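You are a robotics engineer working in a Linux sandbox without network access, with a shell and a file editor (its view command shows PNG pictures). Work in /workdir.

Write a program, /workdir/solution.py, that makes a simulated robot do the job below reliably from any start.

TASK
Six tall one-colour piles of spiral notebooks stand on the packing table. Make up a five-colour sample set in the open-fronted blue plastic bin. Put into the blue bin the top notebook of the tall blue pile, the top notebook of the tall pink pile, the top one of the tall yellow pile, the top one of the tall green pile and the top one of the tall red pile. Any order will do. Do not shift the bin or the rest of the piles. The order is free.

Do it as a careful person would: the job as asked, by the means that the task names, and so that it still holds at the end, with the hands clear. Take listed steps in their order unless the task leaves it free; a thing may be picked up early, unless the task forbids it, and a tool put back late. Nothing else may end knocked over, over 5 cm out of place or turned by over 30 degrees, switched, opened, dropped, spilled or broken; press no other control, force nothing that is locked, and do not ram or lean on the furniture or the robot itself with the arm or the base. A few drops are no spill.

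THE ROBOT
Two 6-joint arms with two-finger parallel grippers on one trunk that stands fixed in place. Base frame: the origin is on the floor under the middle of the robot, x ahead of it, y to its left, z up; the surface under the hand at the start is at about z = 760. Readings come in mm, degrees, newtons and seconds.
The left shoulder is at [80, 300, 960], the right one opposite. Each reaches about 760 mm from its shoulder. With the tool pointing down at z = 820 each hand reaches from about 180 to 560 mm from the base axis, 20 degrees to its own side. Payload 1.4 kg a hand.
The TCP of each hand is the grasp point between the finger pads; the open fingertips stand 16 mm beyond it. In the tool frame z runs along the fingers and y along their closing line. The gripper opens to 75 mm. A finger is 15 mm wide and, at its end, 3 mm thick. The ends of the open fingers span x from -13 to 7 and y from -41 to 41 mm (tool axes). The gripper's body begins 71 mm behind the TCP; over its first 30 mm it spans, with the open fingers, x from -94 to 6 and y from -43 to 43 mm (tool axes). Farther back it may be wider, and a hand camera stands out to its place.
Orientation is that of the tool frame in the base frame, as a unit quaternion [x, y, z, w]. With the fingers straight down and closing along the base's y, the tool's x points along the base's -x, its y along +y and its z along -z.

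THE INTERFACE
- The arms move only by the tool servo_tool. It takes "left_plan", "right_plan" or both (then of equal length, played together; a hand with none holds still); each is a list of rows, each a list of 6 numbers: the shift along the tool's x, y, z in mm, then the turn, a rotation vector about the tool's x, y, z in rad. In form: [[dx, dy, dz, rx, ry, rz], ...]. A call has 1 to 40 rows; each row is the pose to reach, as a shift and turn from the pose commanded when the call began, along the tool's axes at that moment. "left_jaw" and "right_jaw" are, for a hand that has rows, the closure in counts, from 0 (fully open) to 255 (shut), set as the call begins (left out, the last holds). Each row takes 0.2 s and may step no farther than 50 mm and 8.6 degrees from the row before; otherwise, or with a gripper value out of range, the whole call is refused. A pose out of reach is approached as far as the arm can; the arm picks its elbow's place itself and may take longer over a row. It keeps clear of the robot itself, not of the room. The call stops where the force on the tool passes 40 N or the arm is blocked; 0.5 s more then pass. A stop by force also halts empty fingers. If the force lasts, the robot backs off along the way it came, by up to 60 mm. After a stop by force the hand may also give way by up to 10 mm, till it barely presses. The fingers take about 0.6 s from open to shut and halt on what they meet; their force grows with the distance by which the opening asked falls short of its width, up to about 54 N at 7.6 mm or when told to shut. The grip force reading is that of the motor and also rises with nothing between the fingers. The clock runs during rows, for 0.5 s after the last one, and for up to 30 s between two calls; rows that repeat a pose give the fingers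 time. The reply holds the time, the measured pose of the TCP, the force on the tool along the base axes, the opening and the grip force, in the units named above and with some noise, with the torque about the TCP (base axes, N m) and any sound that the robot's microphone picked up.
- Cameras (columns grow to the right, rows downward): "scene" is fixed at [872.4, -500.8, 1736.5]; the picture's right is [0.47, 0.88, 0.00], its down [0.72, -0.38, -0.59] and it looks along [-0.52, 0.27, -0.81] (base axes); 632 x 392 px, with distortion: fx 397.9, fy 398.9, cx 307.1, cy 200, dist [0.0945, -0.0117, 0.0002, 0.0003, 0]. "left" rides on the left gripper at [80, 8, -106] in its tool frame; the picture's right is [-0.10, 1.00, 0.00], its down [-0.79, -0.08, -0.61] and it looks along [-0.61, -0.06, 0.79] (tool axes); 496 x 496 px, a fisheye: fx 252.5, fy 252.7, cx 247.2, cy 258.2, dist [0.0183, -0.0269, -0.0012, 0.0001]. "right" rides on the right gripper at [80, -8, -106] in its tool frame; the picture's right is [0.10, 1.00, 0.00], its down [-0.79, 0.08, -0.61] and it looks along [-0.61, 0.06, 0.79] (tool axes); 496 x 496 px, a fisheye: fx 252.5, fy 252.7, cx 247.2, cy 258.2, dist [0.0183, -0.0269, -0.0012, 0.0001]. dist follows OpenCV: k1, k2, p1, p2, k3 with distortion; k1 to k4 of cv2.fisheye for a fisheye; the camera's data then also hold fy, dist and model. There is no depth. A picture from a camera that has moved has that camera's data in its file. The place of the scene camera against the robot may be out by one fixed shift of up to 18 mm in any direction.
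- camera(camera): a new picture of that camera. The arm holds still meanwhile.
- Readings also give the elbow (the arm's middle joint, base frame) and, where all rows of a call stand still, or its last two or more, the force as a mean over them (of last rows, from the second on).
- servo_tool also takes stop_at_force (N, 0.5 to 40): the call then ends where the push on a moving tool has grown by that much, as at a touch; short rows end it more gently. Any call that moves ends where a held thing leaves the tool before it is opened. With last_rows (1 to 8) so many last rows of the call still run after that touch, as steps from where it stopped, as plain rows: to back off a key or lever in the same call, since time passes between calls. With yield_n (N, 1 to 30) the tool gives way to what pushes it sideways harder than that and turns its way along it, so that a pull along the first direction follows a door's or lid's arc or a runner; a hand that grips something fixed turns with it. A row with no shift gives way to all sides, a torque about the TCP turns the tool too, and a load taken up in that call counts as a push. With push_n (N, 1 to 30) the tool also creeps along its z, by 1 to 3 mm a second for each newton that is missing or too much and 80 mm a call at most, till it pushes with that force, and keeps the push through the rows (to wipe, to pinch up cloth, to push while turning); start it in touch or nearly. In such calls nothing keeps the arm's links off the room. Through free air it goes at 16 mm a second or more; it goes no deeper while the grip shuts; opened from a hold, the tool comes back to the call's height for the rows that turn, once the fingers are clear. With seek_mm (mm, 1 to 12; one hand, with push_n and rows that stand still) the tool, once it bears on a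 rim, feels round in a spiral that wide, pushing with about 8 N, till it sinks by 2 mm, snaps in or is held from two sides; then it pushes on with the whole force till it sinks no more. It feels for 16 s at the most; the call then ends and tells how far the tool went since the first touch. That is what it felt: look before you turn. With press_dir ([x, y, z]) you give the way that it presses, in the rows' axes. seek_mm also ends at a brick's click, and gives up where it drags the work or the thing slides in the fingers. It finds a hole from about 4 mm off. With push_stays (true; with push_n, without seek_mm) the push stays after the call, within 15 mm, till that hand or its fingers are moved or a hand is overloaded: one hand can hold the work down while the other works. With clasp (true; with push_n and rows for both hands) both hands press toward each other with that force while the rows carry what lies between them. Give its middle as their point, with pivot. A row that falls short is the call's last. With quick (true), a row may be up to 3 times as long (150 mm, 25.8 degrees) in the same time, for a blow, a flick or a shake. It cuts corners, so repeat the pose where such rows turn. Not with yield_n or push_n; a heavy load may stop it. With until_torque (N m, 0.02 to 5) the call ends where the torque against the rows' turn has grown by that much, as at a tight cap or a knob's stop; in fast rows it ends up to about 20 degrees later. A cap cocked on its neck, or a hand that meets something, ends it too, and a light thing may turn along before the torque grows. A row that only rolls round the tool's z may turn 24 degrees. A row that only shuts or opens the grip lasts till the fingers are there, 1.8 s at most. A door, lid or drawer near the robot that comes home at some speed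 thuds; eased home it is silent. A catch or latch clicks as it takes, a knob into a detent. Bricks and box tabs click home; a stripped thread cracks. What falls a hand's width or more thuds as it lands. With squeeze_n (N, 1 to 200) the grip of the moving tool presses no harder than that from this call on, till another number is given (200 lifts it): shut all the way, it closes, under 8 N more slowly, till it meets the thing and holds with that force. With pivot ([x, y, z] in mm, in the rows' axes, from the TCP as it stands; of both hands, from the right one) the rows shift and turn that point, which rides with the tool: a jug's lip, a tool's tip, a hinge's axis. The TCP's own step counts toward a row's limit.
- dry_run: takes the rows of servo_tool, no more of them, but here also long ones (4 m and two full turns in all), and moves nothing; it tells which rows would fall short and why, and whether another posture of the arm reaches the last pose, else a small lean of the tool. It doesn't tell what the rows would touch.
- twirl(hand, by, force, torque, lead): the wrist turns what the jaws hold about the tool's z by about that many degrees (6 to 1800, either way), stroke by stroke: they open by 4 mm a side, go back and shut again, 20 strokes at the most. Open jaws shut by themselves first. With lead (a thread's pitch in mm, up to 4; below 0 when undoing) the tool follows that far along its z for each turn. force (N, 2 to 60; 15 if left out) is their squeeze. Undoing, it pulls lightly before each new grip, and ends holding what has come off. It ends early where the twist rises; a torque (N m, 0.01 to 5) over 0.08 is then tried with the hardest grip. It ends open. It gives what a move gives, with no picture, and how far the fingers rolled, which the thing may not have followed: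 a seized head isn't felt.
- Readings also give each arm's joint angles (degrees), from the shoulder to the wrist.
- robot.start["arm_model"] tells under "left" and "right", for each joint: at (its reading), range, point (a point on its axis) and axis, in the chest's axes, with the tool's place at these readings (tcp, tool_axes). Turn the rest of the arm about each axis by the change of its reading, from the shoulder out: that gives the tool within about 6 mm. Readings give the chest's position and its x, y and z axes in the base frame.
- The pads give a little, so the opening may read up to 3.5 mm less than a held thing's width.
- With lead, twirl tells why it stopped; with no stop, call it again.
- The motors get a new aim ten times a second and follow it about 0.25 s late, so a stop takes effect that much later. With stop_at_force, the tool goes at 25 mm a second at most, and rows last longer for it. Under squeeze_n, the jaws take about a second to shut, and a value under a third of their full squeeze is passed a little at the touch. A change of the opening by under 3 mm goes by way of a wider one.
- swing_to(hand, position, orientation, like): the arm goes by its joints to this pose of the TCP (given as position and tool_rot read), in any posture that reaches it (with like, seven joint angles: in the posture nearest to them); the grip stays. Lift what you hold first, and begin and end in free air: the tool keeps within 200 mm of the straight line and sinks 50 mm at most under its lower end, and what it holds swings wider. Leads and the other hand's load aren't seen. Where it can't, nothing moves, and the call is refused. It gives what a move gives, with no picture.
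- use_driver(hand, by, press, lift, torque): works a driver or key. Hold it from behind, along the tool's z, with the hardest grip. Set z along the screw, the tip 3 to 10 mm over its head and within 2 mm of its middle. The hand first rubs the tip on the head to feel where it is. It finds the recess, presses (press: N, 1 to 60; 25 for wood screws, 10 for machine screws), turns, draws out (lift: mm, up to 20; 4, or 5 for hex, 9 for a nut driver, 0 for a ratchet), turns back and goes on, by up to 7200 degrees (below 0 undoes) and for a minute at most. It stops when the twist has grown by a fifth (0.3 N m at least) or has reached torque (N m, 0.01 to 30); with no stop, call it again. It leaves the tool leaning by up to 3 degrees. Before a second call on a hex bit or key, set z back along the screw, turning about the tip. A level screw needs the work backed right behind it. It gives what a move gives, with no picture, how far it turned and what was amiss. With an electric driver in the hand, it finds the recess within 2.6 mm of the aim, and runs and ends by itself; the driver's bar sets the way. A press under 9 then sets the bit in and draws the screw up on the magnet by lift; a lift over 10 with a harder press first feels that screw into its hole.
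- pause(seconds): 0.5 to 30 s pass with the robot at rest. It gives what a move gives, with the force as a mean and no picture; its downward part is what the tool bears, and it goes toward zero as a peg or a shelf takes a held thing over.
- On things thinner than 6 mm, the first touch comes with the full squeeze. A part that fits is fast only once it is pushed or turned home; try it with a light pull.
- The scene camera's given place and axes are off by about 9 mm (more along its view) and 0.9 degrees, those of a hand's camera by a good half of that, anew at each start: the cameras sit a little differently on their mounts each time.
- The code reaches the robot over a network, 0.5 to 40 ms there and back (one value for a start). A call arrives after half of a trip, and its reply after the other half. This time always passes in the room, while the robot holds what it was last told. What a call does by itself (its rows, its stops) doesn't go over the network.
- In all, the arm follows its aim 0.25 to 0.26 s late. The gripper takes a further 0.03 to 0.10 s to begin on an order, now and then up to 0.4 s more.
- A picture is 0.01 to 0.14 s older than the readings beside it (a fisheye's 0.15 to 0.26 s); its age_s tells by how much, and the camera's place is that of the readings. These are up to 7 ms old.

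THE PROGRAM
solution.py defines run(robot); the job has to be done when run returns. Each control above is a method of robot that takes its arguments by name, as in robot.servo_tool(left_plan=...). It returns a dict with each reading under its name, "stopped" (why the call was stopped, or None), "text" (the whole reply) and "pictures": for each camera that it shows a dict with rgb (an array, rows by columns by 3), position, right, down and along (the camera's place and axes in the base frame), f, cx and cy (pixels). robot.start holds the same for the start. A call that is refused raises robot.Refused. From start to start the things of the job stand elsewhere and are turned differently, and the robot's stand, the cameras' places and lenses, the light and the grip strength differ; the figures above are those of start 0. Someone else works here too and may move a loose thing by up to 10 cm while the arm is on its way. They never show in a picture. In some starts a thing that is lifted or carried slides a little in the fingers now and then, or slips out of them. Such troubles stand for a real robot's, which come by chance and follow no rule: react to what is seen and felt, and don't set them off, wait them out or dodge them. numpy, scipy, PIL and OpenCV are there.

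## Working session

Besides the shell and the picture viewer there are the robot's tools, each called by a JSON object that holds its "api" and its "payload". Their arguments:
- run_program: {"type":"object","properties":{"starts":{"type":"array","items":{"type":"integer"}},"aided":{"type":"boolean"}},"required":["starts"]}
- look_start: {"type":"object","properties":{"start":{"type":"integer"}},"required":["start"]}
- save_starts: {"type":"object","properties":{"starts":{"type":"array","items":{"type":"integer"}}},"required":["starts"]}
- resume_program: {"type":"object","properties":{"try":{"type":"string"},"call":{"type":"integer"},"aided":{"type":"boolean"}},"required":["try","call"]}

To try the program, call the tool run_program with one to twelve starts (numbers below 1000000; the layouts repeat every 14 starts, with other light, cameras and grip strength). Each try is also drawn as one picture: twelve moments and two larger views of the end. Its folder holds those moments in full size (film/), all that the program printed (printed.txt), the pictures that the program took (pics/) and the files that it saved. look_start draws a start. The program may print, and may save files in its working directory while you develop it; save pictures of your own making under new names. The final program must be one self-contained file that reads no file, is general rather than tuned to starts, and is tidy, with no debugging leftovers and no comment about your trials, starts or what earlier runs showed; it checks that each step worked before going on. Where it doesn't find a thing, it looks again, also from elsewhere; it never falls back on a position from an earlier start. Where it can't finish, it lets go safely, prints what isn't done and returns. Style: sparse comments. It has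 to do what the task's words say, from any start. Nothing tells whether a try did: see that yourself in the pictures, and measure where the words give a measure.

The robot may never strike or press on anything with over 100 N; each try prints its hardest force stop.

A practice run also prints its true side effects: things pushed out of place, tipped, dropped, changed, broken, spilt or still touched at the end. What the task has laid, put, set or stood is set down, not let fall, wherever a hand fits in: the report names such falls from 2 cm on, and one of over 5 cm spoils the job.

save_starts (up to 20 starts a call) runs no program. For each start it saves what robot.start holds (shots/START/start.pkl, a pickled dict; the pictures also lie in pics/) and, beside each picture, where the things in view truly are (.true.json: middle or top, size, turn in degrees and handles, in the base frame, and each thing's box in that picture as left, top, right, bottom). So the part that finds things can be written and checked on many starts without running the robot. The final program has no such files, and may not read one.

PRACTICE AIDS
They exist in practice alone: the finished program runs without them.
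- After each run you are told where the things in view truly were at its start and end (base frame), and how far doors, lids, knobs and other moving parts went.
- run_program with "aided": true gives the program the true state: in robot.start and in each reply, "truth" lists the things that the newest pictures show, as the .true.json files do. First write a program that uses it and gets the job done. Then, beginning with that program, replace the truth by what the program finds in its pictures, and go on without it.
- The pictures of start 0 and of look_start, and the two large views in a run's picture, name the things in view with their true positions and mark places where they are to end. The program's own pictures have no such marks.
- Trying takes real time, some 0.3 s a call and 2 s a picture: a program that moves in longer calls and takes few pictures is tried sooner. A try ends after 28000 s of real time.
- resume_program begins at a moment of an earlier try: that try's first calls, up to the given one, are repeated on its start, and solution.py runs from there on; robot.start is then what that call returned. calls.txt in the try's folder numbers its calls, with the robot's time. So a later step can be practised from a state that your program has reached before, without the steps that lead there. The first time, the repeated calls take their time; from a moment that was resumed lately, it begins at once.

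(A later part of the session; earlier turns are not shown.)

{"api": "run_program", "payload": {"starts": [171,173,174,175,176,177,178,180,181,182,183,184]}}

```text
start 171: the program ran to its end; ended at 253 s after 138 calls; force stops 0; side effects: none; picture: runs/050_start171/film.png
truly, at the start (base frame, mm): spiral notebook middle [715.0, -75.0, 906.0], turned 90.0 degrees; parts bin middle [399.0, 61.0, 822.0], turned -113.0 degrees; spiral notebook middle [720.0, 28.0, 906.0], turned 90.0 degrees; spiral notebook middle [715.0, 142.0, 896.0], turned 90.0 degrees; spiral notebook middle [719.0, 372.0, 924.0], turned 90.0 degrees; spiral notebook middle [714.0, 262.0, 916.0], turned 90.0 degrees; far ear of the mailer box flap middle [572.0, -299.0, 826.0], turned to 0.0 degrees (shut 95.0, open 0.0); mailer box flap middle [681.0, -295.0, 826.0], turned to 0.1 degrees (shut 100.0, open 0.0); wrapped exercise book pack middle [696.0, -382.0, 854.0], turned -68.0 degrees; exercise book middle [688.0, -407.0, 832.0], turned -70.0 degrees; notebook cover middle [714.0, 267.0, 919.0], turned to -0.0 degrees (shut 0.0, open 185.0); notebook cover middle [719.0, 376.0, 928.0], turned to -0.0 degrees (shut 0.0, open 185.0); spiral notebook middle [732.0, 278.0, 896.0], turned -90.0 degrees; notebook cover middle [732.0, 273.0, 900.0], turned to -0.0 degrees (shut 0.0, open 185.0); stiff spiral notebook middle [733.0, 277.0, 878.0], turned -88.0 degrees; mailer box lid middle [696.0, -451.0, 826.0], turned to -0.0 degrees (shut 0.0, open 170.0)
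truly, at the end (base frame, mm): spiral notebook middle [436.0, 42.0, 769.0], turned 77.0 degrees; parts bin middle [401.0, 60.0, 822.0], turned -113.0 degrees; spiral notebook middle [449.0, 63.0, 807.0], turned 63.0 degrees; spiral notebook middle [443.0, 46.0, 799.0], turned 65.0 degrees; far ear of the mailer box flap middle [572.0, -299.0, 826.0], turned to 0.0 degrees (shut 95.0, open 0.0); exercise book middle [688.0, -407.0, 832.0], turned -70.0 degrees; wrapped exercise book pack middle [696.0, -382.0, 854.0], turned -68.0 degrees; mailer box lid middle [696.0, -451.0, 826.0], turned to -0.0 degrees (shut 0.0, open 170.0); notebook cover middle [744.0, 373.0, 918.0], turned to -0.0 degrees (shut 0.0, open 185.0); binding coil middle [689.0, 658.0, 886.0], turned -176.0 degrees; spiral notebook middle [744.0, 385.0, 905.0], turned -94.0 degrees; spiral notebook middle [743.0, 368.0, 913.0], turned 86.0 degrees; mailer box flap middle [681.0, -295.0, 826.0], turned to 0.1 degrees (shut 100.0, open 0.0); stiff spiral notebook middle [743.0, 369.0, 896.0], turned 88.0 degrees; spiral notebook middle [771.0, 498.0, 940.0], turned 84.0 degrees; binding coil middle [704.0, 659.0, 886.0], turned -176.0 degrees
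truly, parts that move: far ear of the mailer box flap turns from 95 (shut) to 0 (open) degrees: 0 at the start, 0 to 0 on the way, 0 at the end; mailer box flap turns from 100 (shut) to 0 (open) degrees: 0.1 at the start, 0.1 to 0.1 on the way, 0.1 at the end; notebook cover turns from 0 (shut) to 185 (open) degrees: -0 at the start, -0 to -0 on the way, -0 at the end; notebook cover turns from 0 (shut) to 185 (open) degrees: -0 at the start, -0 to -0 on the way, -0 at the end; notebook cover turns from 0 (shut) to 185 (open) degrees: -0 at the start, -0 to -0 on the way, -0 at the end; mailer box lid turns from 0 (shut) to 170 (open) degrees: -0 at the start, -0 to -0 on the way, -0 at the end; notebook cover turns from 0 (shut) to 185 (open) degrees: -0 at the start, -0 to -0 on the way, -0 at the end; notebook cover turns from 0 (shut) to 185 (open) degrees: -0 at the start, -0 to -0 on the way, -0 at the end
All five notebooks lie in the bin.

start 173: the program ran to its end; ended at 241 s after 131 calls; force stops 0; side effects: none; picture: runs/050_start173/film.png
truly, at the start (base frame, mm): spiral notebook middle [765.0, -25.0, 906.0], turned 90.0 degrees; parts bin middle [434.0, 160.0, 822.0], turned -89.0 degrees; spiral notebook middle [770.0, 78.0, 906.0], turned 90.0 degrees; spiral notebook middle [765.0, 192.0, 896.0], turned 90.0 degrees; spiral notebook middle [769.0, 422.0, 924.0], turned 90.0 degrees; spiral notebook middle [764.0, 312.0, 916.0], turned 90.0 degrees; far ear of the mailer box flap middle [622.0, -249.0, 826.0], turned to 0.0 degrees (shut 95.0, open 0.0); mailer box flap middle [731.0, -245.0, 826.0], turned to 0.1 degrees (shut 100.0, open 0.0); exercise book middle [738.0, -357.0, 832.0], turned -70.0 degrees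; wrapped exercise book pack middle [746.0, -332.0, 854.0], turned -68.0 degrees; notebook cover middle [764.0, 317.0, 919.0], turned to -0.0 degrees (shut 0.0, open 185.0); mailer box lid middle [746.0, -401.0, 826.0], turned to -0.0 degrees (shut 0.0, open 170.0); mailer box middle [746.0, -398.0, 792.0], turned 95.0 degrees; notebook cover middle [765.0, 196.0, 900.0], turned to -0.0 degrees (shut 0.0, open 185.0); notebook cover middle [782.0, 323.0, 900.0], turned to -0.0 degrees (shut 0.0, open 185.0); spiral notebook middle [782.0, 328.0, 896.0], turned -90.0 degrees
truly, at the end (base frame, mm): parts bin middle [434.0, 160.0, 822.0], turned -89.0 degrees; spiral notebook middle [475.0, 175.0, 790.0], turned 86.0 degrees; spiral notebook middle [480.0, 182.0, 811.0], turned 89.0 degrees; spiral notebook middle [479.0, 184.0, 800.0], turned 94.0 degrees; notebook cover middle [480.0, 188.0, 814.0], turned to -0.0 degrees (shut 0.0, open 185.0); notebook cover middle [479.0, 190.0, 803.0], turned to -0.0 degrees (shut 0.0, open 185.0); notebook cover middle [476.0, 180.0, 794.0], turned to -0.0 degrees (shut 0.0, open 185.0); far ear of the mailer box flap middle [622.0, -249.0, 826.0], turned to 0.0 degrees (shut 95.0, open 0.0)
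truly, parts that move: far ear of the mailer box flap turns from 95 (shut) to 0 (open) degrees: 0 at the start, 0 to 0 on the way, 0 at the end; mailer box flap turns from 100 (shut) to 0 (open) degrees: 0.1 at the start, 0.1 to 0.1 on the way, 0.1 at the end; notebook cover turns from 0 (shut) to 185 (open) degrees: -0 at the start, -0 to -0 on the way, -0 at the end; mailer box lid turns from 0 (shut) to 170 (open) degrees: -0 at the start, -0 to -0 on the way, -0 at the end; notebook cover turns from 0 (shut) to 185 (open) degrees: -0 at the start, -0 to -0 on the way, -0 at the end; notebook cover turns from 0 (shut) to 185 (open) degrees: -0 at the start, -0 to -0 on the way, -0 at the end; notebook cover turns from 0 (shut) to 185 (open) degrees: -0 at the start, -0 to -0 on the way, -0 at the end; notebook cover turns from 0 (shut) to 185 (open) degrees: -0 at the start, -0 to -0 on the way, -0 at the end
All five notebooks lie in the bin.

start 174: the program ran to its end; ended at 254 s after 135 calls; force stops 0; side effects: none; picture: runs/050_start174/film.png
truly, at the start (base frame, mm): spiral notebook middle [715.0, -75.0, 906.0], turned 90.0 degrees; parts bin middle [418.0, 184.0, 822.0], turned -33.0 degrees; spiral notebook middle [720.0, 28.0, 906.0], turned 90.0 degrees; spiral notebook middle [715.0, 142.0, 896.0], turned 90.0 degrees; spiral notebook middle [719.0, 372.0, 924.0], turned 90.0 degrees; spiral notebook middle [714.0, 262.0, 916.0], turned 90.0 degrees; far ear of the mailer box flap middle [572.0, -299.0, 826.0], turned to 0.0 degrees (shut 95.0, open 0.0); mailer box flap middle [681.0, -295.0, 826.0], turned to 0.1 degrees (shut 100.0, open 0.0); wrapped exercise book pack middle [696.0, -382.0, 854.0], turned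 -68.0 degrees; exercise book middle [688.0, -407.0, 832.0], turned -70.0 degrees; notebook cover middle [714.0, 267.0, 919.0], turned to -0.0 degrees (shut 0.0, open 185.0); notebook cover middle [719.0, 376.0, 928.0], turned to -0.0 degrees (shut 0.0, open 185.0); spiral notebook middle [732.0, 278.0, 896.0], turned -90.0 degrees; notebook cover middle [732.0, 273.0, 900.0], turned to -0.0 degrees (shut 0.0, open 185.0); stiff spiral notebook middle [733.0, 277.0, 878.0], turned -88.0 degrees; mailer box lid middle [696.0, -451.0, 826.0], turned to -0.0 degrees (shut 0.0, open 170.0)
truly, at the end (base frame, mm): spiral notebook middle [429.0, 230.0, 769.0], turned 143.0 degrees; parts bin middle [418.0, 184.0, 822.0], turned -33.0 degrees; spiral notebook middle [429.0, 231.0, 780.0], turned 142.0 degrees; spiral notebook middle [441.0, 224.0, 791.0], turned 144.0 degrees; spiral notebook middle [434.0, 227.0, 810.0], turned 144.0 degrees; spiral notebook middle [431.0, 233.0, 799.0], turned 146.0 degrees; notebook cover middle [430.0, 230.0, 814.0], turned to -0.0 degrees (shut 0.0, open 185.0); notebook cover middle [427.0, 236.0, 803.0], turned to -0.0 degrees (shut 0.0, open 185.0); notebook cover middle [436.0, 227.0, 795.0], turned to -0.0 degrees (shut 0.0, open 185.0); notebook cover middle [425.0, 234.0, 784.0], turned to -0.0 degrees (shut 0.0, open 185.0); far ear of the mailer box flap middle [572.0, -299.0, 826.0], turned to 0.0 degrees (shut 95.0, open 0.0); notebook cover middle [425.0, 233.0, 773.0], turned to -0.0 degrees (shut 0.0, open 185.0); wrapped exercise book pack middle [696.0, -382.0, 854.0], turned -68.0 degrees; exercise book middle [688.0, -407.0, 832.0], turned -70.0 degrees; mailer box lid middle [696.0, -451.0, 826.0], turned to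 -0.0 degrees (shut 0.0, open 170.0); notebook cover middle [744.0, 373.0, 918.0], turned to -0.0 degrees (shut 0.0, open 185.0)
truly, parts that move: far ear of the mailer box flap turns from 95 (shut) to 0 (open) degrees: 0 at the start, 0 to 0 on the way, 0 at the end; mailer box flap turns from 100 (shut) to 0 (open) degrees: 0.1 at the start, 0.1 to 0.1 on the way, 0.1 at the end; notebook cover turns from 0 (shut) to 185 (open) degrees: -0 at the start, -0 to -0 on the way, -0 at the end; notebook cover turns from 0 (shut) to 185 (open) degrees: -0 at the start, -0 to -0 on the way, -0 at the end; notebook cover turns from 0 (shut) to 185 (open) degrees: -0 at the start, -0 to -0 on the way, -0 at the end; mailer box lid turns from 0 (shut) to 170 (open) degrees: -0 at the start, -0 to -0 on the way, -0 at the end; notebook cover turns from 0 (shut) to 185 (open) degrees: -0 at the start, -0 to -0 on the way, -0 at the end; notebook cover turns from 0 (shut) to 185 (open) degrees: -0 at the start, -0 to -0 on the way, -0 at the end
All five notebooks lie in the bin.

start 175: the program ran to its end; ended at 265 s after 152 calls; force stops 0; side effects: none; picture: runs/050_start175/film.png
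truly, at the start (base frame, mm): spiral notebook middle [715.0, -25.0, 906.0], turned 90.0 degrees; parts bin middle [457.0, 362.0, 822.0], turned 100.0 degrees; spiral notebook middle [720.0, 78.0, 906.0], turned 90.0 degrees; spiral notebook middle [715.0, 192.0, 896.0], turned 90.0 degrees; spiral notebook middle [719.0, 422.0, 924.0], turned 90.0 degrees; spiral notebook middle [714.0, 312.0, 916.0], turned 90.0 degrees; far ear of the mailer box flap middle [572.0, -249.0, 826.0], turned to 0.0 degrees (shut 95.0, open 0.0); mailer box flap middle [681.0, -245.0, 826.0], turned to 0.1 degrees (shut 100.0, open 0.0); exercise book middle [688.0, -357.0, 832.0], turned -70.0 degrees; wrapped exercise book pack middle [696.0, -332.0, 854.0], turned -68.0 degrees; notebook cover middle [714.0, 317.0, 919.0], turned to -0.0 degrees (shut 0.0, open 185.0); mailer box lid middle [696.0, -401.0, 826.0], turned to -0.0 degrees (shut 0.0, open 170.0); notebook cover middle [715.0, 196.0, 900.0], turned to -0.0 degrees (shut 0.0, open 185.0); mailer box middle [696.0, -398.0, 792.0], turned 95.0 degrees; notebook cover middle [732.0, 323.0, 900.0], turned to -0.0 degrees (shut 0.0, open 185.0); spiral notebook middle [732.0, 328.0, 896.0], turned -90.0 degrees
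truly, at the end (base frame, mm): spiral notebook middle [506.0, 354.0, 769.0], turned 103.0 degrees; parts bin middle [457.0, 362.0, 822.0], turned 100.0 degrees; spiral notebook middle [497.0, 390.0, 808.0], turned 96.0 degrees; spiral notebook middle [502.0, 388.0, 798.0], turned 99.0 degrees; notebook cover middle [496.0, 395.0, 811.0], turned to -0.0 degrees (shut 0.0, open 185.0); notebook cover middle [501.0, 393.0, 801.0], turned to -0.0 degrees (shut 0.0, open 185.0); notebook cover middle [505.0, 359.0, 773.0], turned to -0.0 degrees (shut 0.0, open 185.0); far ear of the mailer box flap middle [572.0, -249.0, 826.0], turned to 0.0 degrees (shut 95.0, open 0.0); exercise book middle [688.0, -357.0, 832.0], turned -70.0 degrees; mailer box lid middle [696.0, -401.0, 826.0], turned to -0.0 degrees (shut 0.0, open 170.0); wrapped exercise book pack middle [696.0, -332.0, 854.0], turned -68.0 degrees; notebook cover middle [744.0, 423.0, 918.0], turned to -0.0 degrees (shut 0.0, open 185.0); spiral notebook middle [743.0, 418.0, 913.0], turned 86.0 degrees; notebook cover middle [744.0, 430.0, 909.0], turned to -0.0 degrees (shut 0.0, open 185.0); spiral notebook middle [744.0, 435.0, 905.0], turned -94.0 degrees; stiff spiral notebook middle [743.0, 419.0, 896.0], turned 88.0 degrees
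truly, parts that move: far ear of the mailer box flap turns from 95 (shut) to 0 (open) degrees: 0 at the start, 0 to 0 on the way, 0 at the end; mailer box flap turns from 100 (shut) to 0 (open) degrees: 0.1 at the start, 0.1 to 0.1 on the way, 0.1 at the end; notebook cover turns from 0 (shut) to 185 (open) degrees: -0 at the start, -0 to -0 on the way, -0 at the end; mailer box lid turns from 0 (shut) to 170 (open) degrees: -0 at the start, -0 to -0 on the way, -0 at the end; notebook cover turns from 0 (shut) to 185 (open) degrees: -0 at the start, -0 to -0 on the way, -0 at the end; notebook cover turns from 0 (shut) to 185 (open) degrees: -0 at the start, -0 to -0 on the way, -0 at the end; notebook cover turns from 0 (shut) to 185 (open) degrees: -0 at the start, -0 to -0 on the way, -0 at the end; notebook cover turns from 0 (shut) to 185 (open) degrees: -0 at the start, -0 to -0 on the way, -0 at the end
green: the left arm stopped in row 8 (left hand): the held thing left the tool; the commanded pose is now the measured one
All five notebooks lie in the bin.

start 176: the program ran to its end; ended at 245 s after 133 calls; force stops 0; side effects: none; picture: runs/050_start176/film.png
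truly, at the start (base frame, mm): spiral notebook middle [715.0, -75.0, 906.0], turned 90.0 degrees; parts bin middle [390.0, 99.0, 822.0], turned -45.0 degrees; spiral notebook middle [720.0, 28.0, 906.0], turned 90.0 degrees; spiral notebook middle [715.0, 142.0, 896.0], turned 90.0 degrees; spiral notebook middle [719.0, 372.0, 924.0], turned 90.0 degrees; spiral notebook middle [714.0, 262.0, 916.0], turned 90.0 degrees; far ear of the mailer box flap middle [572.0, -299.0, 826.0], turned to 0.0 degrees (shut 95.0, open 0.0); mailer box flap middle [681.0, -295.0, 826.0], turned to 0.1 degrees (shut 100.0, open 0.0); wrapped exercise book pack middle [696.0, -382.0, 854.0], turned -68.0 degrees; exercise book middle [688.0, -407.0, 832.0], turned -70.0 degrees; notebook cover middle [714.0, 267.0, 919.0], turned to -0.0 degrees (shut 0.0, open 185.0); notebook cover middle [719.0, 376.0, 928.0], turned to -0.0 degrees (shut 0.0, open 185.0); spiral notebook middle [732.0, 278.0, 896.0], turned -90.0 degrees; notebook cover middle [732.0, 273.0, 900.0], turned to -0.0 degrees (shut 0.0, open 185.0); stiff spiral notebook middle [733.0, 277.0, 878.0], turned -88.0 degrees; stiff spiral notebook middle [736.0, 277.0, 861.0], turned -90.0 degrees
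truly, at the end (base frame, mm): parts bin middle [390.0, 99.0, 822.0], turned -45.0 degrees; spiral notebook middle [417.0, 136.0, 810.0], turned 132.0 degrees; far ear of the mailer box flap middle [572.0, -299.0, 826.0], turned to 0.0 degrees (shut 95.0, open 0.0); notebook cover middle [404.0, 151.0, 802.0], turned to -0.0 degrees (shut 0.0, open 185.0); notebook cover middle [413.0, 140.0, 813.0], turned to -0.0 degrees (shut 0.0, open 185.0); notebook cover middle [407.0, 144.0, 773.0], turned to -0.0 degrees (shut 0.0, open 185.0); exercise book middle [688.0, -407.0, 832.0], turned -70.0 degrees; wrapped exercise book pack middle [696.0, -382.0, 854.0], turned -68.0 degrees; mailer box lid middle [696.0, -451.0, 826.0], turned to -0.0 degrees (shut 0.0, open 170.0); notebook cover middle [744.0, 373.0, 918.0], turned to -0.0 degrees (shut 0.0, open 185.0); notebook cover middle [744.0, 381.0, 909.0], turned to -0.0 degrees (shut 0.0, open 185.0); spiral notebook middle [744.0, 385.0, 905.0], turned -94.0 degrees; binding coil middle [689.0, 658.0, 886.0], turned -176.0 degrees; spiral notebook middle [743.0, 368.0, 913.0], turned 86.0 degrees; stiff spiral notebook middle [743.0, 369.0, 896.0], turned 88.0 degrees; stiff spiral notebook middle [746.0, 385.0, 888.0], turned -94.0 degrees
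truly, parts that move: far ear of the mailer box flap turns from 95 (shut) to 0 (open) degrees: 0 at the start, 0 to 0 on the way, 0 at the end; mailer box flap turns from 100 (shut) to 0 (open) degrees: 0.1 at the start, 0.1 to 0.1 on the way, 0.1 at the end; notebook cover turns from 0 (shut) to 185 (open) degrees: -0 at the start, -0 to -0 on the way, -0 at the end; notebook cover turns from 0 (shut) to 185 (open) degrees: -0 at the start, -0 to -0 on the way, -0 at the end; notebook cover turns from 0 (shut) to 185 (open) degrees: -0 at the start, -0 to -0 on the way, -0 at the end; mailer box lid turns from 0 (shut) to 170 (open) degrees: -0 at the start, -0 to -0 on the way, -0 at the end; notebook cover turns from 0 (shut) to 185 (open) degrees: -0 at the start, -0 to -0 on the way, -0 at the end; notebook cover turns from 0 (shut) to 185 (open) degrees: -0 at the start, -0 to -0 on the way, -0 at the end
All five notebooks lie in the bin.

start 177: the program ran to its end; ended at 260 s after 140 calls; force stops 0; side effects: none; picture: runs/050_start177/film.png
truly, at the start (base frame, mm): spiral notebook middle [715.0, -125.0, 906.0], turned 90.0 degrees; parts bin middle [392.0, 56.0, 822.0], turned 175.0 degrees; spiral notebook middle [720.0, -22.0, 906.0], turned 90.0 degrees; spiral notebook middle [715.0, 92.0, 896.0], turned 90.0 degrees; spiral notebook middle [719.0, 322.0, 924.0], turned 90.0 degrees; spiral notebook middle [714.0, 212.0, 916.0], turned 90.0 degrees; far ear of the mailer box flap middle [572.0, -349.0, 826.0], turned to 0.0 degrees (shut 95.0, open 0.0); mailer box flap middle [681.0, -345.0, 826.0], turned to 0.1 degrees (shut 100.0, open 0.0); notebook cover middle [719.0, 326.0, 928.0], turned to -0.0 degrees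 (shut 0.0, open 185.0); wrapped exercise book pack middle [696.0, -432.0, 854.0], turned -68.0 degrees; notebook cover middle [714.0, 217.0, 919.0], turned to -0.0 degrees (shut 0.0, open 185.0); exercise book middle [688.0, -457.0, 832.0], turned -70.0 degrees; spiral notebook middle [732.0, 228.0, 896.0], turned -90.0 degrees; stiff spiral notebook middle [733.0, 227.0, 878.0], turned -88.0 degrees; stiff spiral notebook middle [743.0, 320.0, 896.0], turned 88.0 degrees; stiff spiral notebook middle [736.0, 227.0, 861.0], turned -90.0 degrees
truly, at the end (base frame, mm): parts bin middle [392.0, 56.0, 822.0], turned 175.0 degrees; spiral notebook middle [380.0, 100.0, 780.0], turned 169.0 degrees; spiral notebook middle [373.0, 103.0, 789.0], turned 170.0 degrees; spiral notebook middle [380.0, 6.0, 802.0], turned -7.0 degrees; spiral notebook middle [388.0, 11.0, 794.0], turned 6.0 degrees; far ear of the mailer box flap middle [572.0, -349.0, 826.0], turned to 0.0 degrees (shut 95.0, open 0.0); wrapped exercise book pack middle [696.0, -432.0, 854.0], turned -68.0 degrees; binding coil middle [689.0, 608.0, 886.0], turned -176.0 degrees; exercise book middle [688.0, -457.0, 832.0], turned -70.0 degrees; binding coil middle [704.0, 609.0, 886.0], turned -176.0 degrees; mailer box lid middle [696.0, -501.0, 826.0], turned to -0.0 degrees (shut 0.0, open 170.0); mailer box flap middle [681.0, -345.0, 826.0], turned to 0.1 degrees (shut 100.0, open 0.0); ream of copy paper middle [699.0, 617.0, 842.0], turned 93.0 degrees; notebook cover middle [771.0, 453.0, 944.0], turned to -0.0 degrees (shut 0.0, open 185.0); spiral notebook middle [771.0, 448.0, 940.0], turned 84.0 degrees; notebook cover middle [368.0, 104.0, 793.0], turned to -0.0 degrees (shut 0.0, open 185.0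)
truly, parts that move: far ear of the mailer box flap turns from 95 (shut) to 0 (open) degrees: 0 at the start, 0 to 0 on the way, 0 at the end; mailer box flap turns from 100 (shut) to 0 (open) degrees: 0.1 at the start, 0.1 to 0.1 on the way, 0.1 at the end; notebook cover turns from 0 (shut) to 185 (open) degrees: -0 at the start, -0 to -0 on the way, -0 at the end; notebook cover turns from 0 (shut) to 185 (open) degrees: -0 at the start, -0 to -0 on the way, -0 at the end; notebook cover turns from 0 (shut) to 185 (open) degrees: -0 at the start, -0 to -0 on the way, -0 at the end; notebook cover turns from 0 (shut) to 185 (open) degrees: -0 at the start, -0 to -0 on the way, -0 at the end; notebook cover turns from 0 (shut) to 185 (open) degrees: -0 at the start, -0 to -0 on the way, -0 at the end; mailer box lid turns from 0 (shut) to 170 (open) degrees: -0 at the start, -0 to -0 on the way, -0 at the end
All five notebooks lie in the bin.

start 178: the program ran to its end; ended at 260 s after 136 calls; force stops 0; side effects: none; picture: runs/050_start178/film.png
truly, at the start (base frame, mm): spiral notebook middle [417.0, -523.0, 906.0], turned 45.0 degrees; parts bin middle [344.0, -140.0, 822.0], turned 109.0 degrees; spiral notebook middle [494.0, -454.0, 906.0], turned 45.0 degrees; spiral notebook middle [570.0, -370.0, 896.0], turned 45.0 degrees; spiral notebook middle [736.0, -210.0, 924.0], turned 45.0 degrees; spiral notebook middle [654.0, -284.0, 916.0], turned 45.0 degrees; far ear of the mailer box flap middle [158.0, -581.0, 826.0], turned to 0.0 degrees (shut 95.0, open 0.0); mailer box flap middle [238.0, -655.0, 826.0], turned to 0.1 degrees (shut 100.0, open 0.0); wrapped exercise book pack middle [187.0, -727.0, 854.0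], turned -113.0 degrees; exercise book middle [163.0, -739.0, 832.0], turned -115.0 degrees; mailer box lid middle [138.0, -776.0, 826.0], turned to -0.0 degrees (shut 0.0, open 170.0); near ear of the mailer box flap middle [325.0, -719.0, 826.0], turned to 0.0 degrees (shut 95.0, open 0.0); mailer box middle [140.0, -774.0, 792.0], turned 50.0 degrees; notebook cover middle [420.0, -520.0, 910.0], turned to -0.0 degrees (shut 0.0, open 185.0); spiral notebook middle [432.0, -547.0, 895.0], turned 55.0 degrees; stiff spiral notebook middle [435.0, -545.0, 878.0], turned 55.0 degrees
truly, at the end (base frame, mm): parts bin middle [344.0, -140.0, 822.0], turned 109.0 degrees; spiral notebook middle [384.0, -126.0, 789.0], turned 112.0 degrees; spiral notebook middle [382.0, -112.0, 808.0], turned 108.0 degrees; spiral notebook middle [385.0, -133.0, 801.0], turned 120.0 degrees; notebook cover middle [434.0, -544.0, 900.0], turned to -0.0 degrees (shut 0.0, open 185.0); spiral notebook middle [431.0, -548.0, 896.0], turned 55.0 degrees; notebook cover middle [441.0, -537.0, 891.0], turned to -0.0 degrees (shut 0.0, open 185.0); spiral notebook middle [443.0, -533.0, 887.0], turned -123.0 degrees; stiff spiral notebook middle [434.0, -546.0, 878.0], turned 55.0 degrees; stiff spiral notebook middle [445.0, -532.0, 870.0], turned -124.0 degrees; stiff spiral notebook middle [438.0, -546.0, 861.0], turned 55.0 degrees; spiral notebook middle [513.0, -469.0, 896.0], turned 50.0 degrees; notebook cover middle [516.0, -465.0, 900.0], turned to -0.0 degrees (shut 0.0, open 185.0); stiff spiral notebook middle [448.0, -533.0, 852.0], turned -125.0 degrees; notebook cover middle [518.0, -459.0, 891.0], turned to -0.0 degrees (shut 0.0, open 185.0); stiff spiral notebook middle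 [514.0, -468.0, 878.0], turned 51.0 degrees
truly, parts that move: far ear of the mailer box flap turns from 95 (shut) to 0 (open) degrees: 0 at the start, 0 to 0 on the way, 0 at the end; mailer box flap turns from 100 (shut) to 0 (open) degrees: 0.1 at the start, 0.1 to 0.1 on the way, 0.1 at the end; mailer box lid turns from 0 (shut) to 170 (open) degrees: -0 at the start, -0 to -0 on the way, -0 at the end; near ear of the mailer box flap turns from 95 (shut) to 0 (open) degrees: 0 at the start, 0 to 0 on the way, 0 at the end; notebook cover turns from 0 (shut) to 185 (open) degrees: -0 at the start, -0 to -0 on the way, -0 at the end; notebook cover turns from 0 (shut) to 185 (open) degrees: -0 at the start, -0 to -0 on the way, -0 at the end; notebook cover turns from 0 (shut) to 185 (open) degrees: -0 at the start, -0 to -0 on the way, -0 at the end; notebook cover turns from 0 (shut) to 185 (open) degrees: -0 at the start, -0 to -0 on the way, -0 at the end
All five notebooks lie in the bin.

start 180: the program ran to its end; ended at 269 s after 137 calls; force stops 0; side effects: none; picture: runs/050_start180/film.png
truly, at the start (base frame, mm): spiral notebook middle [715.0, -175.0, 906.0], turned 90.0 degrees; parts bin middle [374.0, -140.0, 822.0], turned -173.0 degrees; spiral notebook middle [720.0, -72.0, 906.0], turned 90.0 degrees; spiral notebook middle [715.0, 42.0, 896.0], turned 90.0 degrees; spiral notebook middle [719.0, 272.0, 924.0], turned 90.0 degrees; spiral notebook middle [714.0, 162.0, 916.0], turned 90.0 degrees; far ear of the mailer box flap middle [572.0, -399.0, 826.0], turned to 0.0 degrees (shut 95.0, open 0.0); mailer box flap middle [681.0, -395.0, 826.0], turned to 0.1 degrees (shut 100.0, open 0.0); notebook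 cover middle [715.0, -170.0, 910.0], turned to -0.0 degrees (shut 0.0, open 185.0); wrapped exercise book pack middle [696.0, -482.0, 854.0], turned -68.0 degrees; spiral notebook middle [742.0, -181.0, 895.0], turned 100.0 degrees; stiff spiral notebook middle [743.0, -178.0, 878.0], turned 100.0 degrees; notebook cover middle [741.0, -177.0, 900.0], turned to -0.0 degrees (shut 0.0, open 185.0); stiff spiral notebook middle [745.0, -176.0, 861.0], turned 100.0 degrees; notebook cover middle [741.0, -168.0, 891.0], turned to -0.0 degrees (shut 0.0, open 185.0); exercise book middle [688.0, -507.0, 832.0], turned -70.0 degrees
truly, at the end (base frame, mm): spiral notebook middle [353.0, -99.0, 769.0], turned -178.0 degrees; parts bin middle [374.0, -140.0, 822.0], turned -173.0 degrees; spiral notebook middle [350.0, -102.0, 790.0], turned 179.0 degrees; spiral notebook middle [374.0, -193.0, 804.0], turned 7.0 degrees; spiral notebook middle [378.0, -188.0, 794.0], turned 16.0 degrees; far ear of the mailer box flap middle [572.0, -399.0, 826.0], turned to 0.0 degrees (shut 95.0, open 0.0); notebook cover middle [379.0, -194.0, 808.0], turned to -0.0 degrees (shut 0.0, open 185.0); notebook cover middle [383.0, -188.0, 798.0], turned to -0.0 degrees (shut 0.0, open 185.0); wrapped exercise book pack middle [696.0, -482.0, 854.0], turned -68.0 degrees; exercise book middle [688.0, -507.0, 832.0], turned -70.0 degrees; mailer box flap middle [681.0, -395.0, 826.0], turned to 0.1 degrees (shut 100.0, open 0.0); mailer box lid middle [696.0, -551.0, 826.0], turned to -0.0 degrees (shut 0.0, open 170.0); notebook cover middle [344.0, -102.0, 793.0], turned to -0.0 degrees (shut 0.0, open 185.0); notebook cover middle [771.0, 403.0, 944.0], turned to -0.0 degrees (shut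 0.0, open 185.0); spiral notebook middle [771.0, 398.0, 940.0], turned 84.0 degrees
truly, parts that move: far ear of the mailer box flap turns from 95 (shut) to 0 (open) degrees: 0 at the start, 0 to 0 on the way, 0 at the end; mailer box flap turns from 100 (shut) to 0 (open) degrees: 0.1 at the start, 0.1 to 0.1 on the way, 0.1 at the end; notebook cover turns from 0 (shut) to 185 (open) degrees: -0 at the start, -0 to -0 on the way, -0 at the end; notebook cover turns from 0 (shut) to 185 (open) degrees: -0 at the start, -0 to -0 on the way, -0 at the end; notebook cover turns from 0 (shut) to 185 (open) degrees: -0 at the start, -0 to -0 on the way, -0 at the end; mailer box lid turns from 0 (shut) to 170 (open) degrees: -0 at the start, -0 to -0 on the way, -0 at the end; notebook cover turns from 0 (shut) to 185 (open) degrees: -0 at the start, -0 to -0 on the way, -0 at the end; notebook cover turns from 0 (shut) to 185 (open) degrees: -0 at the start, -0 to -0 on the way, -0 at the end
All five notebooks lie in the bin.

start 181: the program ran to its end; ended at 230 s after 136 calls; force stops 0; side effects: none; picture: runs/050_start181/film.png
truly, at the start (base frame, mm): spiral notebook middle [488.0, -594.0, 906.0], turned 45.0 degrees; parts bin middle [530.0, -47.0, 822.0], turned -133.0 degrees; spiral notebook middle [564.0, -525.0, 906.0], turned 45.0 degrees; spiral notebook middle [641.0, -441.0, 896.0], turned 45.0 degrees; spiral notebook middle [806.0, -281.0, 924.0], turned 45.0 degrees; spiral notebook middle [725.0, -355.0, 916.0], turned 45.0 degrees; far ear of the mailer box flap middle [228.0, -652.0, 826.0], turned to 0.0 degrees (shut 95.0, open 0.0); mailer box flap middle [309.0, -725.0, 826.0], turned to 0.1 degrees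 (shut 100.0, open 0.0); wrapped exercise book pack middle [257.0, -798.0, 854.0], turned -113.0 degrees; exercise book middle [234.0, -810.0, 832.0], turned -115.0 degrees; mailer box lid middle [209.0, -847.0, 826.0], turned to -0.0 degrees (shut 0.0, open 170.0); mailer box middle [211.0, -844.0, 792.0], turned 50.0 degrees; near ear of the mailer box flap middle [396.0, -790.0, 826.0], turned to 0.0 degrees (shut 95.0, open 0.0); notebook cover middle [491.0, -591.0, 910.0], turned to -0.0 degrees (shut 0.0, open 185.0); spiral notebook middle [502.0, -618.0, 895.0], turned 55.0 degrees; notebook cover middle [505.0, -614.0, 900.0], turned to -0.0 degrees (shut 0.0, open 185.0)
truly, at the end (base frame, mm): parts bin middle [530.0, -47.0, 822.0], turned -133.0 degrees; spiral notebook middle [559.0, -78.0, 779.0], turned 58.0 degrees; spiral notebook middle [554.0, -85.0, 790.0], turned 55.0 degrees; spiral notebook middle [568.0, -63.0, 807.0], turned 63.0 degrees; spiral notebook middle [565.0, -78.0, 798.0], turned 51.0 degrees; notebook cover middle [505.0, -614.0, 900.0], turned to -0.0 degrees (shut 0.0, open 185.0); spiral notebook middle [502.0, -618.0, 896.0], turned 55.0 degrees; notebook cover middle [511.0, -608.0, 891.0], turned to -0.0 degrees (shut 0.0, open 185.0); spiral notebook middle [514.0, -604.0, 887.0], turned -123.0 degrees; stiff spiral notebook middle [505.0, -616.0, 878.0], turned 55.0 degrees; stiff spiral notebook middle [516.0, -603.0, 870.0], turned -124.0 degrees; spiral notebook middle [583.0, -539.0, 896.0], turned 50.0 degrees; notebook cover middle [586.0, -536.0, 900.0], turned to -0.0 degrees (shut 0.0, open 185.0); stiff spiral notebook middle [508.0, -616.0, 861.0], turned 55.0 degrees; notebook cover middle [589.0, -529.0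, 891.0], turned to -0.0 degrees (shut 0.0, open 185.0); stiff spiral notebook middle [519.0, -603.0, 852.0], turned -125.0 degrees
truly, parts that move: far ear of the mailer box flap turns from 95 (shut) to 0 (open) degrees: 0 at the start, 0 to 0 on the way, 0 at the end; mailer box flap turns from 100 (shut) to 0 (open) degrees: 0.1 at the start, 0.1 to 0.1 on the way, 0.1 at the end; mailer box lid turns from 0 (shut) to 170 (open) degrees: -0 at the start, -0 to -0 on the way, -0 at the end; near ear of the mailer box flap turns from 95 (shut) to 0 (open) degrees: 0 at the start, 0 to 0 on the way, 0 at the end; notebook cover turns from 0 (shut) to 185 (open) degrees: -0 at the start, -0 to -0 on the way, -0 at the end; notebook cover turns from 0 (shut) to 185 (open) degrees: -0 at the start, -0 to -0 on the way, -0 at the end; notebook cover turns from 0 (shut) to 185 (open) degrees: -0 at the start, -0 to -0 on the way, -0 at the end; notebook cover turns from 0 (shut) to 185 (open) degrees: -0 at the start, -0 to -0 on the way, -0 at the end
All five notebooks lie in the bin.

start 182: the program ran to its end; ended at 279 s after 141 calls; force stops 0; side effects: none; picture: runs/050_start182/film.png
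truly, at the start (base frame, mm): spiral notebook middle [417.0, -523.0, 906.0], turned 45.0 degrees; parts bin middle [425.0, 8.0, 822.0], turned -159.0 degrees; spiral notebook middle [494.0, -454.0, 906.0], turned 45.0 degrees; spiral notebook middle [570.0, -370.0, 896.0], turned 45.0 degrees; spiral notebook middle [736.0, -210.0, 924.0], turned 45.0 degrees; spiral notebook middle [654.0, -284.0, 916.0], turned 45.0 degrees; far ear of the mailer box flap middle [158.0, -581.0, 826.0], turned to 0.0 degrees (shut 95.0, open 0.0); mailer box flap middle [238.0, -655.0, 826.0], turned to 0.1 degrees (shut 100.0, open 0.0); wrapped exercise book pack middle [187.0, -727.0, 854.0], turned -113.0 degrees; exercise book middle [163.0, -739.0, 832.0], turned -115.0 degrees; notebook cover middle [420.0, -520.0, 910.0], turned to -0.0 degrees (shut 0.0, open 185.0); near ear of the mailer box flap middle [325.0, -719.0, 826.0], turned to 0.0 degrees (shut 95.0, open 0.0); mailer box lid middle [138.0, -776.0, 826.0], turned to -0.0 degrees (shut 0.0, open 170.0); spiral notebook middle [432.0, -547.0, 895.0], turned 55.0 degrees; stiff spiral notebook middle [435.0, -545.0, 878.0], turned 55.0 degrees; notebook cover middle [434.0, -543.0, 900.0], turned to -0.0 degrees (shut 0.0, open 185.0)
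truly, at the end (base frame, mm): parts bin middle [425.0, 8.0, 822.0], turned -159.0 degrees; spiral notebook middle [394.0, 45.0, 779.0], turned -166.0 degrees; spiral notebook middle [390.0, 41.0, 789.0], turned 13.0 degrees; spiral notebook middle [407.0, 39.0, 809.0], turned 16.0 degrees; spiral notebook middle [396.0, 41.0, 799.0], turned 13.0 degrees; notebook cover middle [434.0, -543.0, 900.0], turned to -0.0 degrees (shut 0.0, open 185.0); spiral notebook middle [431.0, -547.0, 896.0], turned 55.0 degrees; notebook cover middle [441.0, -537.0, 891.0], turned to -0.0 degrees (shut 0.0, open 185.0); spiral notebook middle [443.0, -533.0, 887.0], turned -123.0 degrees; stiff spiral notebook middle [434.0, -545.0, 878.0], turned 55.0 degrees; stiff spiral notebook middle [446.0, -532.0, 870.0], turned -124.0 degrees; spiral notebook middle [513.0, -469.0, 896.0], turned 50.0 degrees; notebook cover middle [516.0, -465.0, 900.0], turned to -0.0 degrees (shut 0.0, open 185.0); stiff spiral notebook middle [438.0, -545.0, 861.0], turned 55.0 degrees; notebook cover middle [518.0, -459.0, 891.0], turned to -0.0 degrees (shut 0.0, open 185.0); stiff spiral notebook middle [449.0, -532.0, 852.0], turned -125.0 degrees
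truly, parts that move: far ear of the mailer box flap turns from 95 (shut) to 0 (open) degrees: 0 at the start, 0 to 0 on the way, 0 at the end; mailer box flap turns from 100 (shut) to 0 (open) degrees: 0.1 at the start, 0.1 to 0.1 on the way, 0.1 at the end; notebook cover turns from 0 (shut) to 185 (open) degrees: -0 at the start, -0 to -0 on the way, -0 at the end; near ear of the mailer box flap turns from 95 (shut) to 0 (open) degrees: 0 at the start, 0 to 0 on the way, 0 at the end; mailer box lid turns from 0 (shut) to 170 (open) degrees: -0 at the start, -0 to -0 on the way, -0 at the end; notebook cover turns from 0 (shut) to 185 (open) degrees: -0 at the start, -0 to -0 on the way, -0 at the end; notebook cover turns from 0 (shut) to 185 (open) degrees: -0 at the start, -0 to -0 on the way, -0 at the end; notebook cover turns from 0 (shut) to 185 (open) degrees: -0 at the start, -0 to -0 on the way, -0 at the end
All five notebooks lie in the bin.

start 183: the program ran to its end; ended at 294 s after 135 calls; force stops 0; side effects: none; picture: runs/050_start183/film.png
truly, at the start (base frame, mm): spiral notebook middle [715.0, -175.0, 906.0], turned 90.0 degrees; parts bin middle [321.0, -118.0, 822.0], turned 180.0 degrees; spiral notebook middle [720.0, -72.0, 906.0], turned 90.0 degrees; spiral notebook middle [715.0, 42.0, 896.0], turned 90.0 degrees; spiral notebook middle [719.0, 272.0, 924.0], turned 90.0 degrees; spiral notebook middle [714.0, 162.0, 916.0], turned 90.0 degrees; far ear of the mailer box flap middle [572.0, -399.0, 826.0], turned to 0.0 degrees (shut 95.0, open 0.0); mailer box flap middle [681.0, -395.0, 826.0], turned to 0.1 degrees (shut 100.0, open 0.0); notebook cover middle [719.0, 276.0, 928.0], turned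 to -0.0 degrees (shut 0.0, open 185.0); notebook cover middle [714.0, 167.0, 919.0], turned to -0.0 degrees (shut 0.0, open 185.0); notebook cover middle [715.0, -170.0, 910.0], turned to -0.0 degrees (shut 0.0, open 185.0); stiff spiral notebook middle [744.0, 286.0, 870.0], turned -92.0 degrees; stiff spiral notebook middle [743.0, 270.0, 896.0], turned 88.0 degrees; spiral notebook middle [744.0, 286.0, 905.0], turned -94.0 degrees; notebook cover middle [744.0, 281.0, 909.0], turned to -0.0 degrees (shut 0.0, open 185.0); spiral notebook middle [743.0, 269.0, 913.0], turned 86.0 degrees
truly, at the end (base frame, mm): spiral notebook middle [305.0, -75.0, 769.0], turned 174.0 degrees; parts bin middle [321.0, -118.0, 822.0], turned 179.0 degrees; spiral notebook middle [302.0, -70.0, 780.0], turned -180.0 degrees; spiral notebook middle [316.0, -164.0, 785.0], turned 4.0 degrees; spiral notebook middle [306.0, -167.0, 805.0], turned 0.0 degrees; spiral notebook middle [308.0, -166.0, 794.0], turned 4.0 degrees; far ear of the mailer box flap middle [572.0, -399.0, 826.0], turned to 0.0 degrees (shut 95.0, open 0.0); notebook cover middle [311.0, -167.0, 809.0], turned to -0.0 degrees (shut 0.0, open 185.0); notebook cover middle [312.0, -166.0, 798.0], turned to -0.0 degrees (shut 0.0, open 185.0); notebook cover middle [320.0, -165.0, 789.0], turned to -0.0 degrees (shut 0.0, open 185.0); wrapped exercise book pack middle [696.0, -482.0, 854.0], turned -68.0 degrees; exercise book middle [688.0, -507.0, 832.0], turned -70.0 degrees; mailer box flap middle [681.0, -395.0, 826.0], turned to 0.1 degrees (shut 100.0, open 0.0); ream of copy paper middle [699.0, 567.0, 842.0], turned 93.0 degrees; mailer box lid middle [696.0, -551.0, 826.0], turned to -0.0 degrees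 (shut 0.0, open 170.0); copy paper box middle [699.0, 567.0, 844.0], turned 93.0 degrees
truly, parts that move: far ear of the mailer box flap turns from 95 (shut) to 0 (open) degrees: 0 at the start, 0 to 0 on the way, 0 at the end; mailer box flap turns from 100 (shut) to 0 (open) degrees: 0.1 at the start, 0.1 to 0.1 on the way, 0.1 at the end; notebook cover turns from 0 (shut) to 185 (open) degrees: -0 at the start, -0 to -0 on the way, -0 at the end; notebook cover turns from 0 (shut) to 185 (open) degrees: -0 at the start, -0 to -0 on the way, -0 at the end; notebook cover turns from 0 (shut) to 185 (open) degrees: -0 at the start, -0 to -0 on the way, -0 at the end; notebook cover turns from 0 (shut) to 185 (open) degrees: -0 at the start, -0 to -0 on the way, -0 at the end; notebook cover turns from 0 (shut) to 185 (open) degrees: -0 at the start, -0 to -0 on the way, -0 at the end; notebook cover turns from 0 (shut) to 185 (open) degrees: -0 at the start, -0 to -0 on the way, -0 at the end
All five notebooks lie in the bin.

start 184: the program ran to its end; ended at 250 s after 141 calls; force stops 0; side effects: none; picture: runs/050_start184/film.png
truly, at the start (base frame, mm): spiral notebook middle [417.0, -594.0, 906.0], turned 45.0 degrees; parts bin middle [492.0, -18.0, 822.0], turned -145.0 degrees; spiral notebook middle [494.0, -525.0, 906.0], turned 45.0 degrees; spiral notebook middle [570.0, -441.0, 896.0], turned 45.0 degrees; spiral notebook middle [736.0, -281.0, 924.0], turned 45.0 degrees; spiral notebook middle [654.0, -355.0, 916.0], turned 45.0 degrees; far ear of the mailer box flap middle [158.0, -652.0, 826.0], turned to 0.0 degrees (shut 95.0, open 0.0); mailer box flap middle [238.0, -725.0, 826.0], turned to 0.1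 degrees (shut 100.0, open 0.0); wrapped exercise book pack middle [187.0, -798.0, 854.0], turned -113.0 degrees; exercise book middle [163.0, -810.0, 832.0], turned -115.0 degrees; near ear of the mailer box flap middle [325.0, -790.0, 826.0], turned to 0.0 degrees (shut 95.0, open 0.0); mailer box lid middle [138.0, -847.0, 826.0], turned to -0.0 degrees (shut 0.0, open 170.0); mailer box middle [140.0, -844.0, 792.0], turned 50.0 degrees; notebook cover middle [420.0, -591.0, 910.0], turned to -0.0 degrees (shut 0.0, open 185.0); spiral notebook middle [432.0, -618.0, 895.0], turned 55.0 degrees; stiff spiral notebook middle [435.0, -616.0, 878.0], turned 55.0 degrees
truly, at the end (base frame, mm): spiral notebook middle [483.0, 23.0, 769.0], turned -153.0 degrees; parts bin middle [492.0, -18.0, 822.0], turned -145.0 degrees; spiral notebook middle [538.0, -45.0, 788.0], turned 34.0 degrees; spiral notebook middle [528.0, -47.0, 810.0], turned 42.0 degrees; spiral notebook middle [532.0, -46.0, 799.0], turned 40.0 degrees; notebook cover middle [434.0, -614.0, 900.0], turned to -0.0 degrees (shut 0.0, open 185.0); notebook cover middle [441.0, -608.0, 891.0], turned to -0.0 degrees (shut 0.0, open 185.0); spiral notebook middle [431.0, -618.0, 896.0], turned 55.0 degrees; spiral notebook middle [443.0, -604.0, 887.0], turned -123.0 degrees; notebook cover middle [516.0, -536.0, 900.0], turned to -0.0 degrees (shut 0.0, open 185.0); spiral notebook middle [513.0, -539.0, 896.0], turned 50.0 degrees; stiff spiral notebook middle [435.0, -616.0, 878.0], turned 55.0 degrees; notebook cover middle [518.0, -529.0, 891.0], turned to -0.0 degrees (shut 0.0, open 185.0); stiff spiral notebook middle [446.0, -603.0, 870.0], turned -124.0 degrees; spiral notebook middle [521.0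, -526.0, 888.0], turned -130.0 degrees; stiff spiral notebook middle [514.0, -539.0, 878.0], turned 51.0 degrees
truly, parts that move: far ear of the mailer box flap turns from 95 (shut) to 0 (open) degrees: 0 at the start, 0 to 0 on the way, 0 at the end; mailer box flap turns from 100 (shut) to 0 (open) degrees: 0.1 at the start, 0.1 to 0.1 on the way, 0.1 at the end; near ear of the mailer box flap turns from 95 (shut) to 0 (open) degrees: 0 at the start, 0 to 0 on the way, 0 at the end; mailer box lid turns from 0 (shut) to 170 (open) degrees: -0 at the start, -0 to -0 on the way, -0 at the end; notebook cover turns from 0 (shut) to 185 (open) degrees: -0 at the start, -0 to -0 on the way, -0 at the end; notebook cover turns from 0 (shut) to 185 (open) degrees: -0 at the start, -0 to -0 on the way, -0 at the end; notebook cover turns from 0 (shut) to 185 (open) degrees: -0 at the start, -0 to -0 on the way, -0 at the end; notebook cover turns from 0 (shut) to 185 (open) degrees: -0 at the start, -0 to -0 on the way, -0 at the end
All five notebooks lie in the bin.
```

```bash
cd /workdir; ls runs/050_start175 runs/050_start175/film; python3 - <<'EOF'
import glob
from PIL import Image, ImageDraw
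runs=sorted(glob.glob('runs/050_start*'))
W=Image.new('RGB',(4*400,3*400))
for k,r in enumerate(runs):
    f=sorted(glob.glob(r+'/pics/*.png'))[-1]
    im=Image.open(f).convert('RGB').resize((400,400)); ImageDraw.Draw(im).text((5,5),r[-3:],fill=(255,255,255))
    W.paste(im,(400*(k%4),400*(k//4)))
W.save('tmp/m.png')
EOF
```

```text
runs/050_start175:
calls.txt
film
film.png
pics
printed.txt
solution.py

runs/050_start175/film:
00_0s.png
01_19s.png
02_43s.png
03_58s.png
04_80s.png
05_101s.png
06_124s.png
07_149s.png
08_177s.png
09_199s.png
10_235s.png
11_265s.png
```

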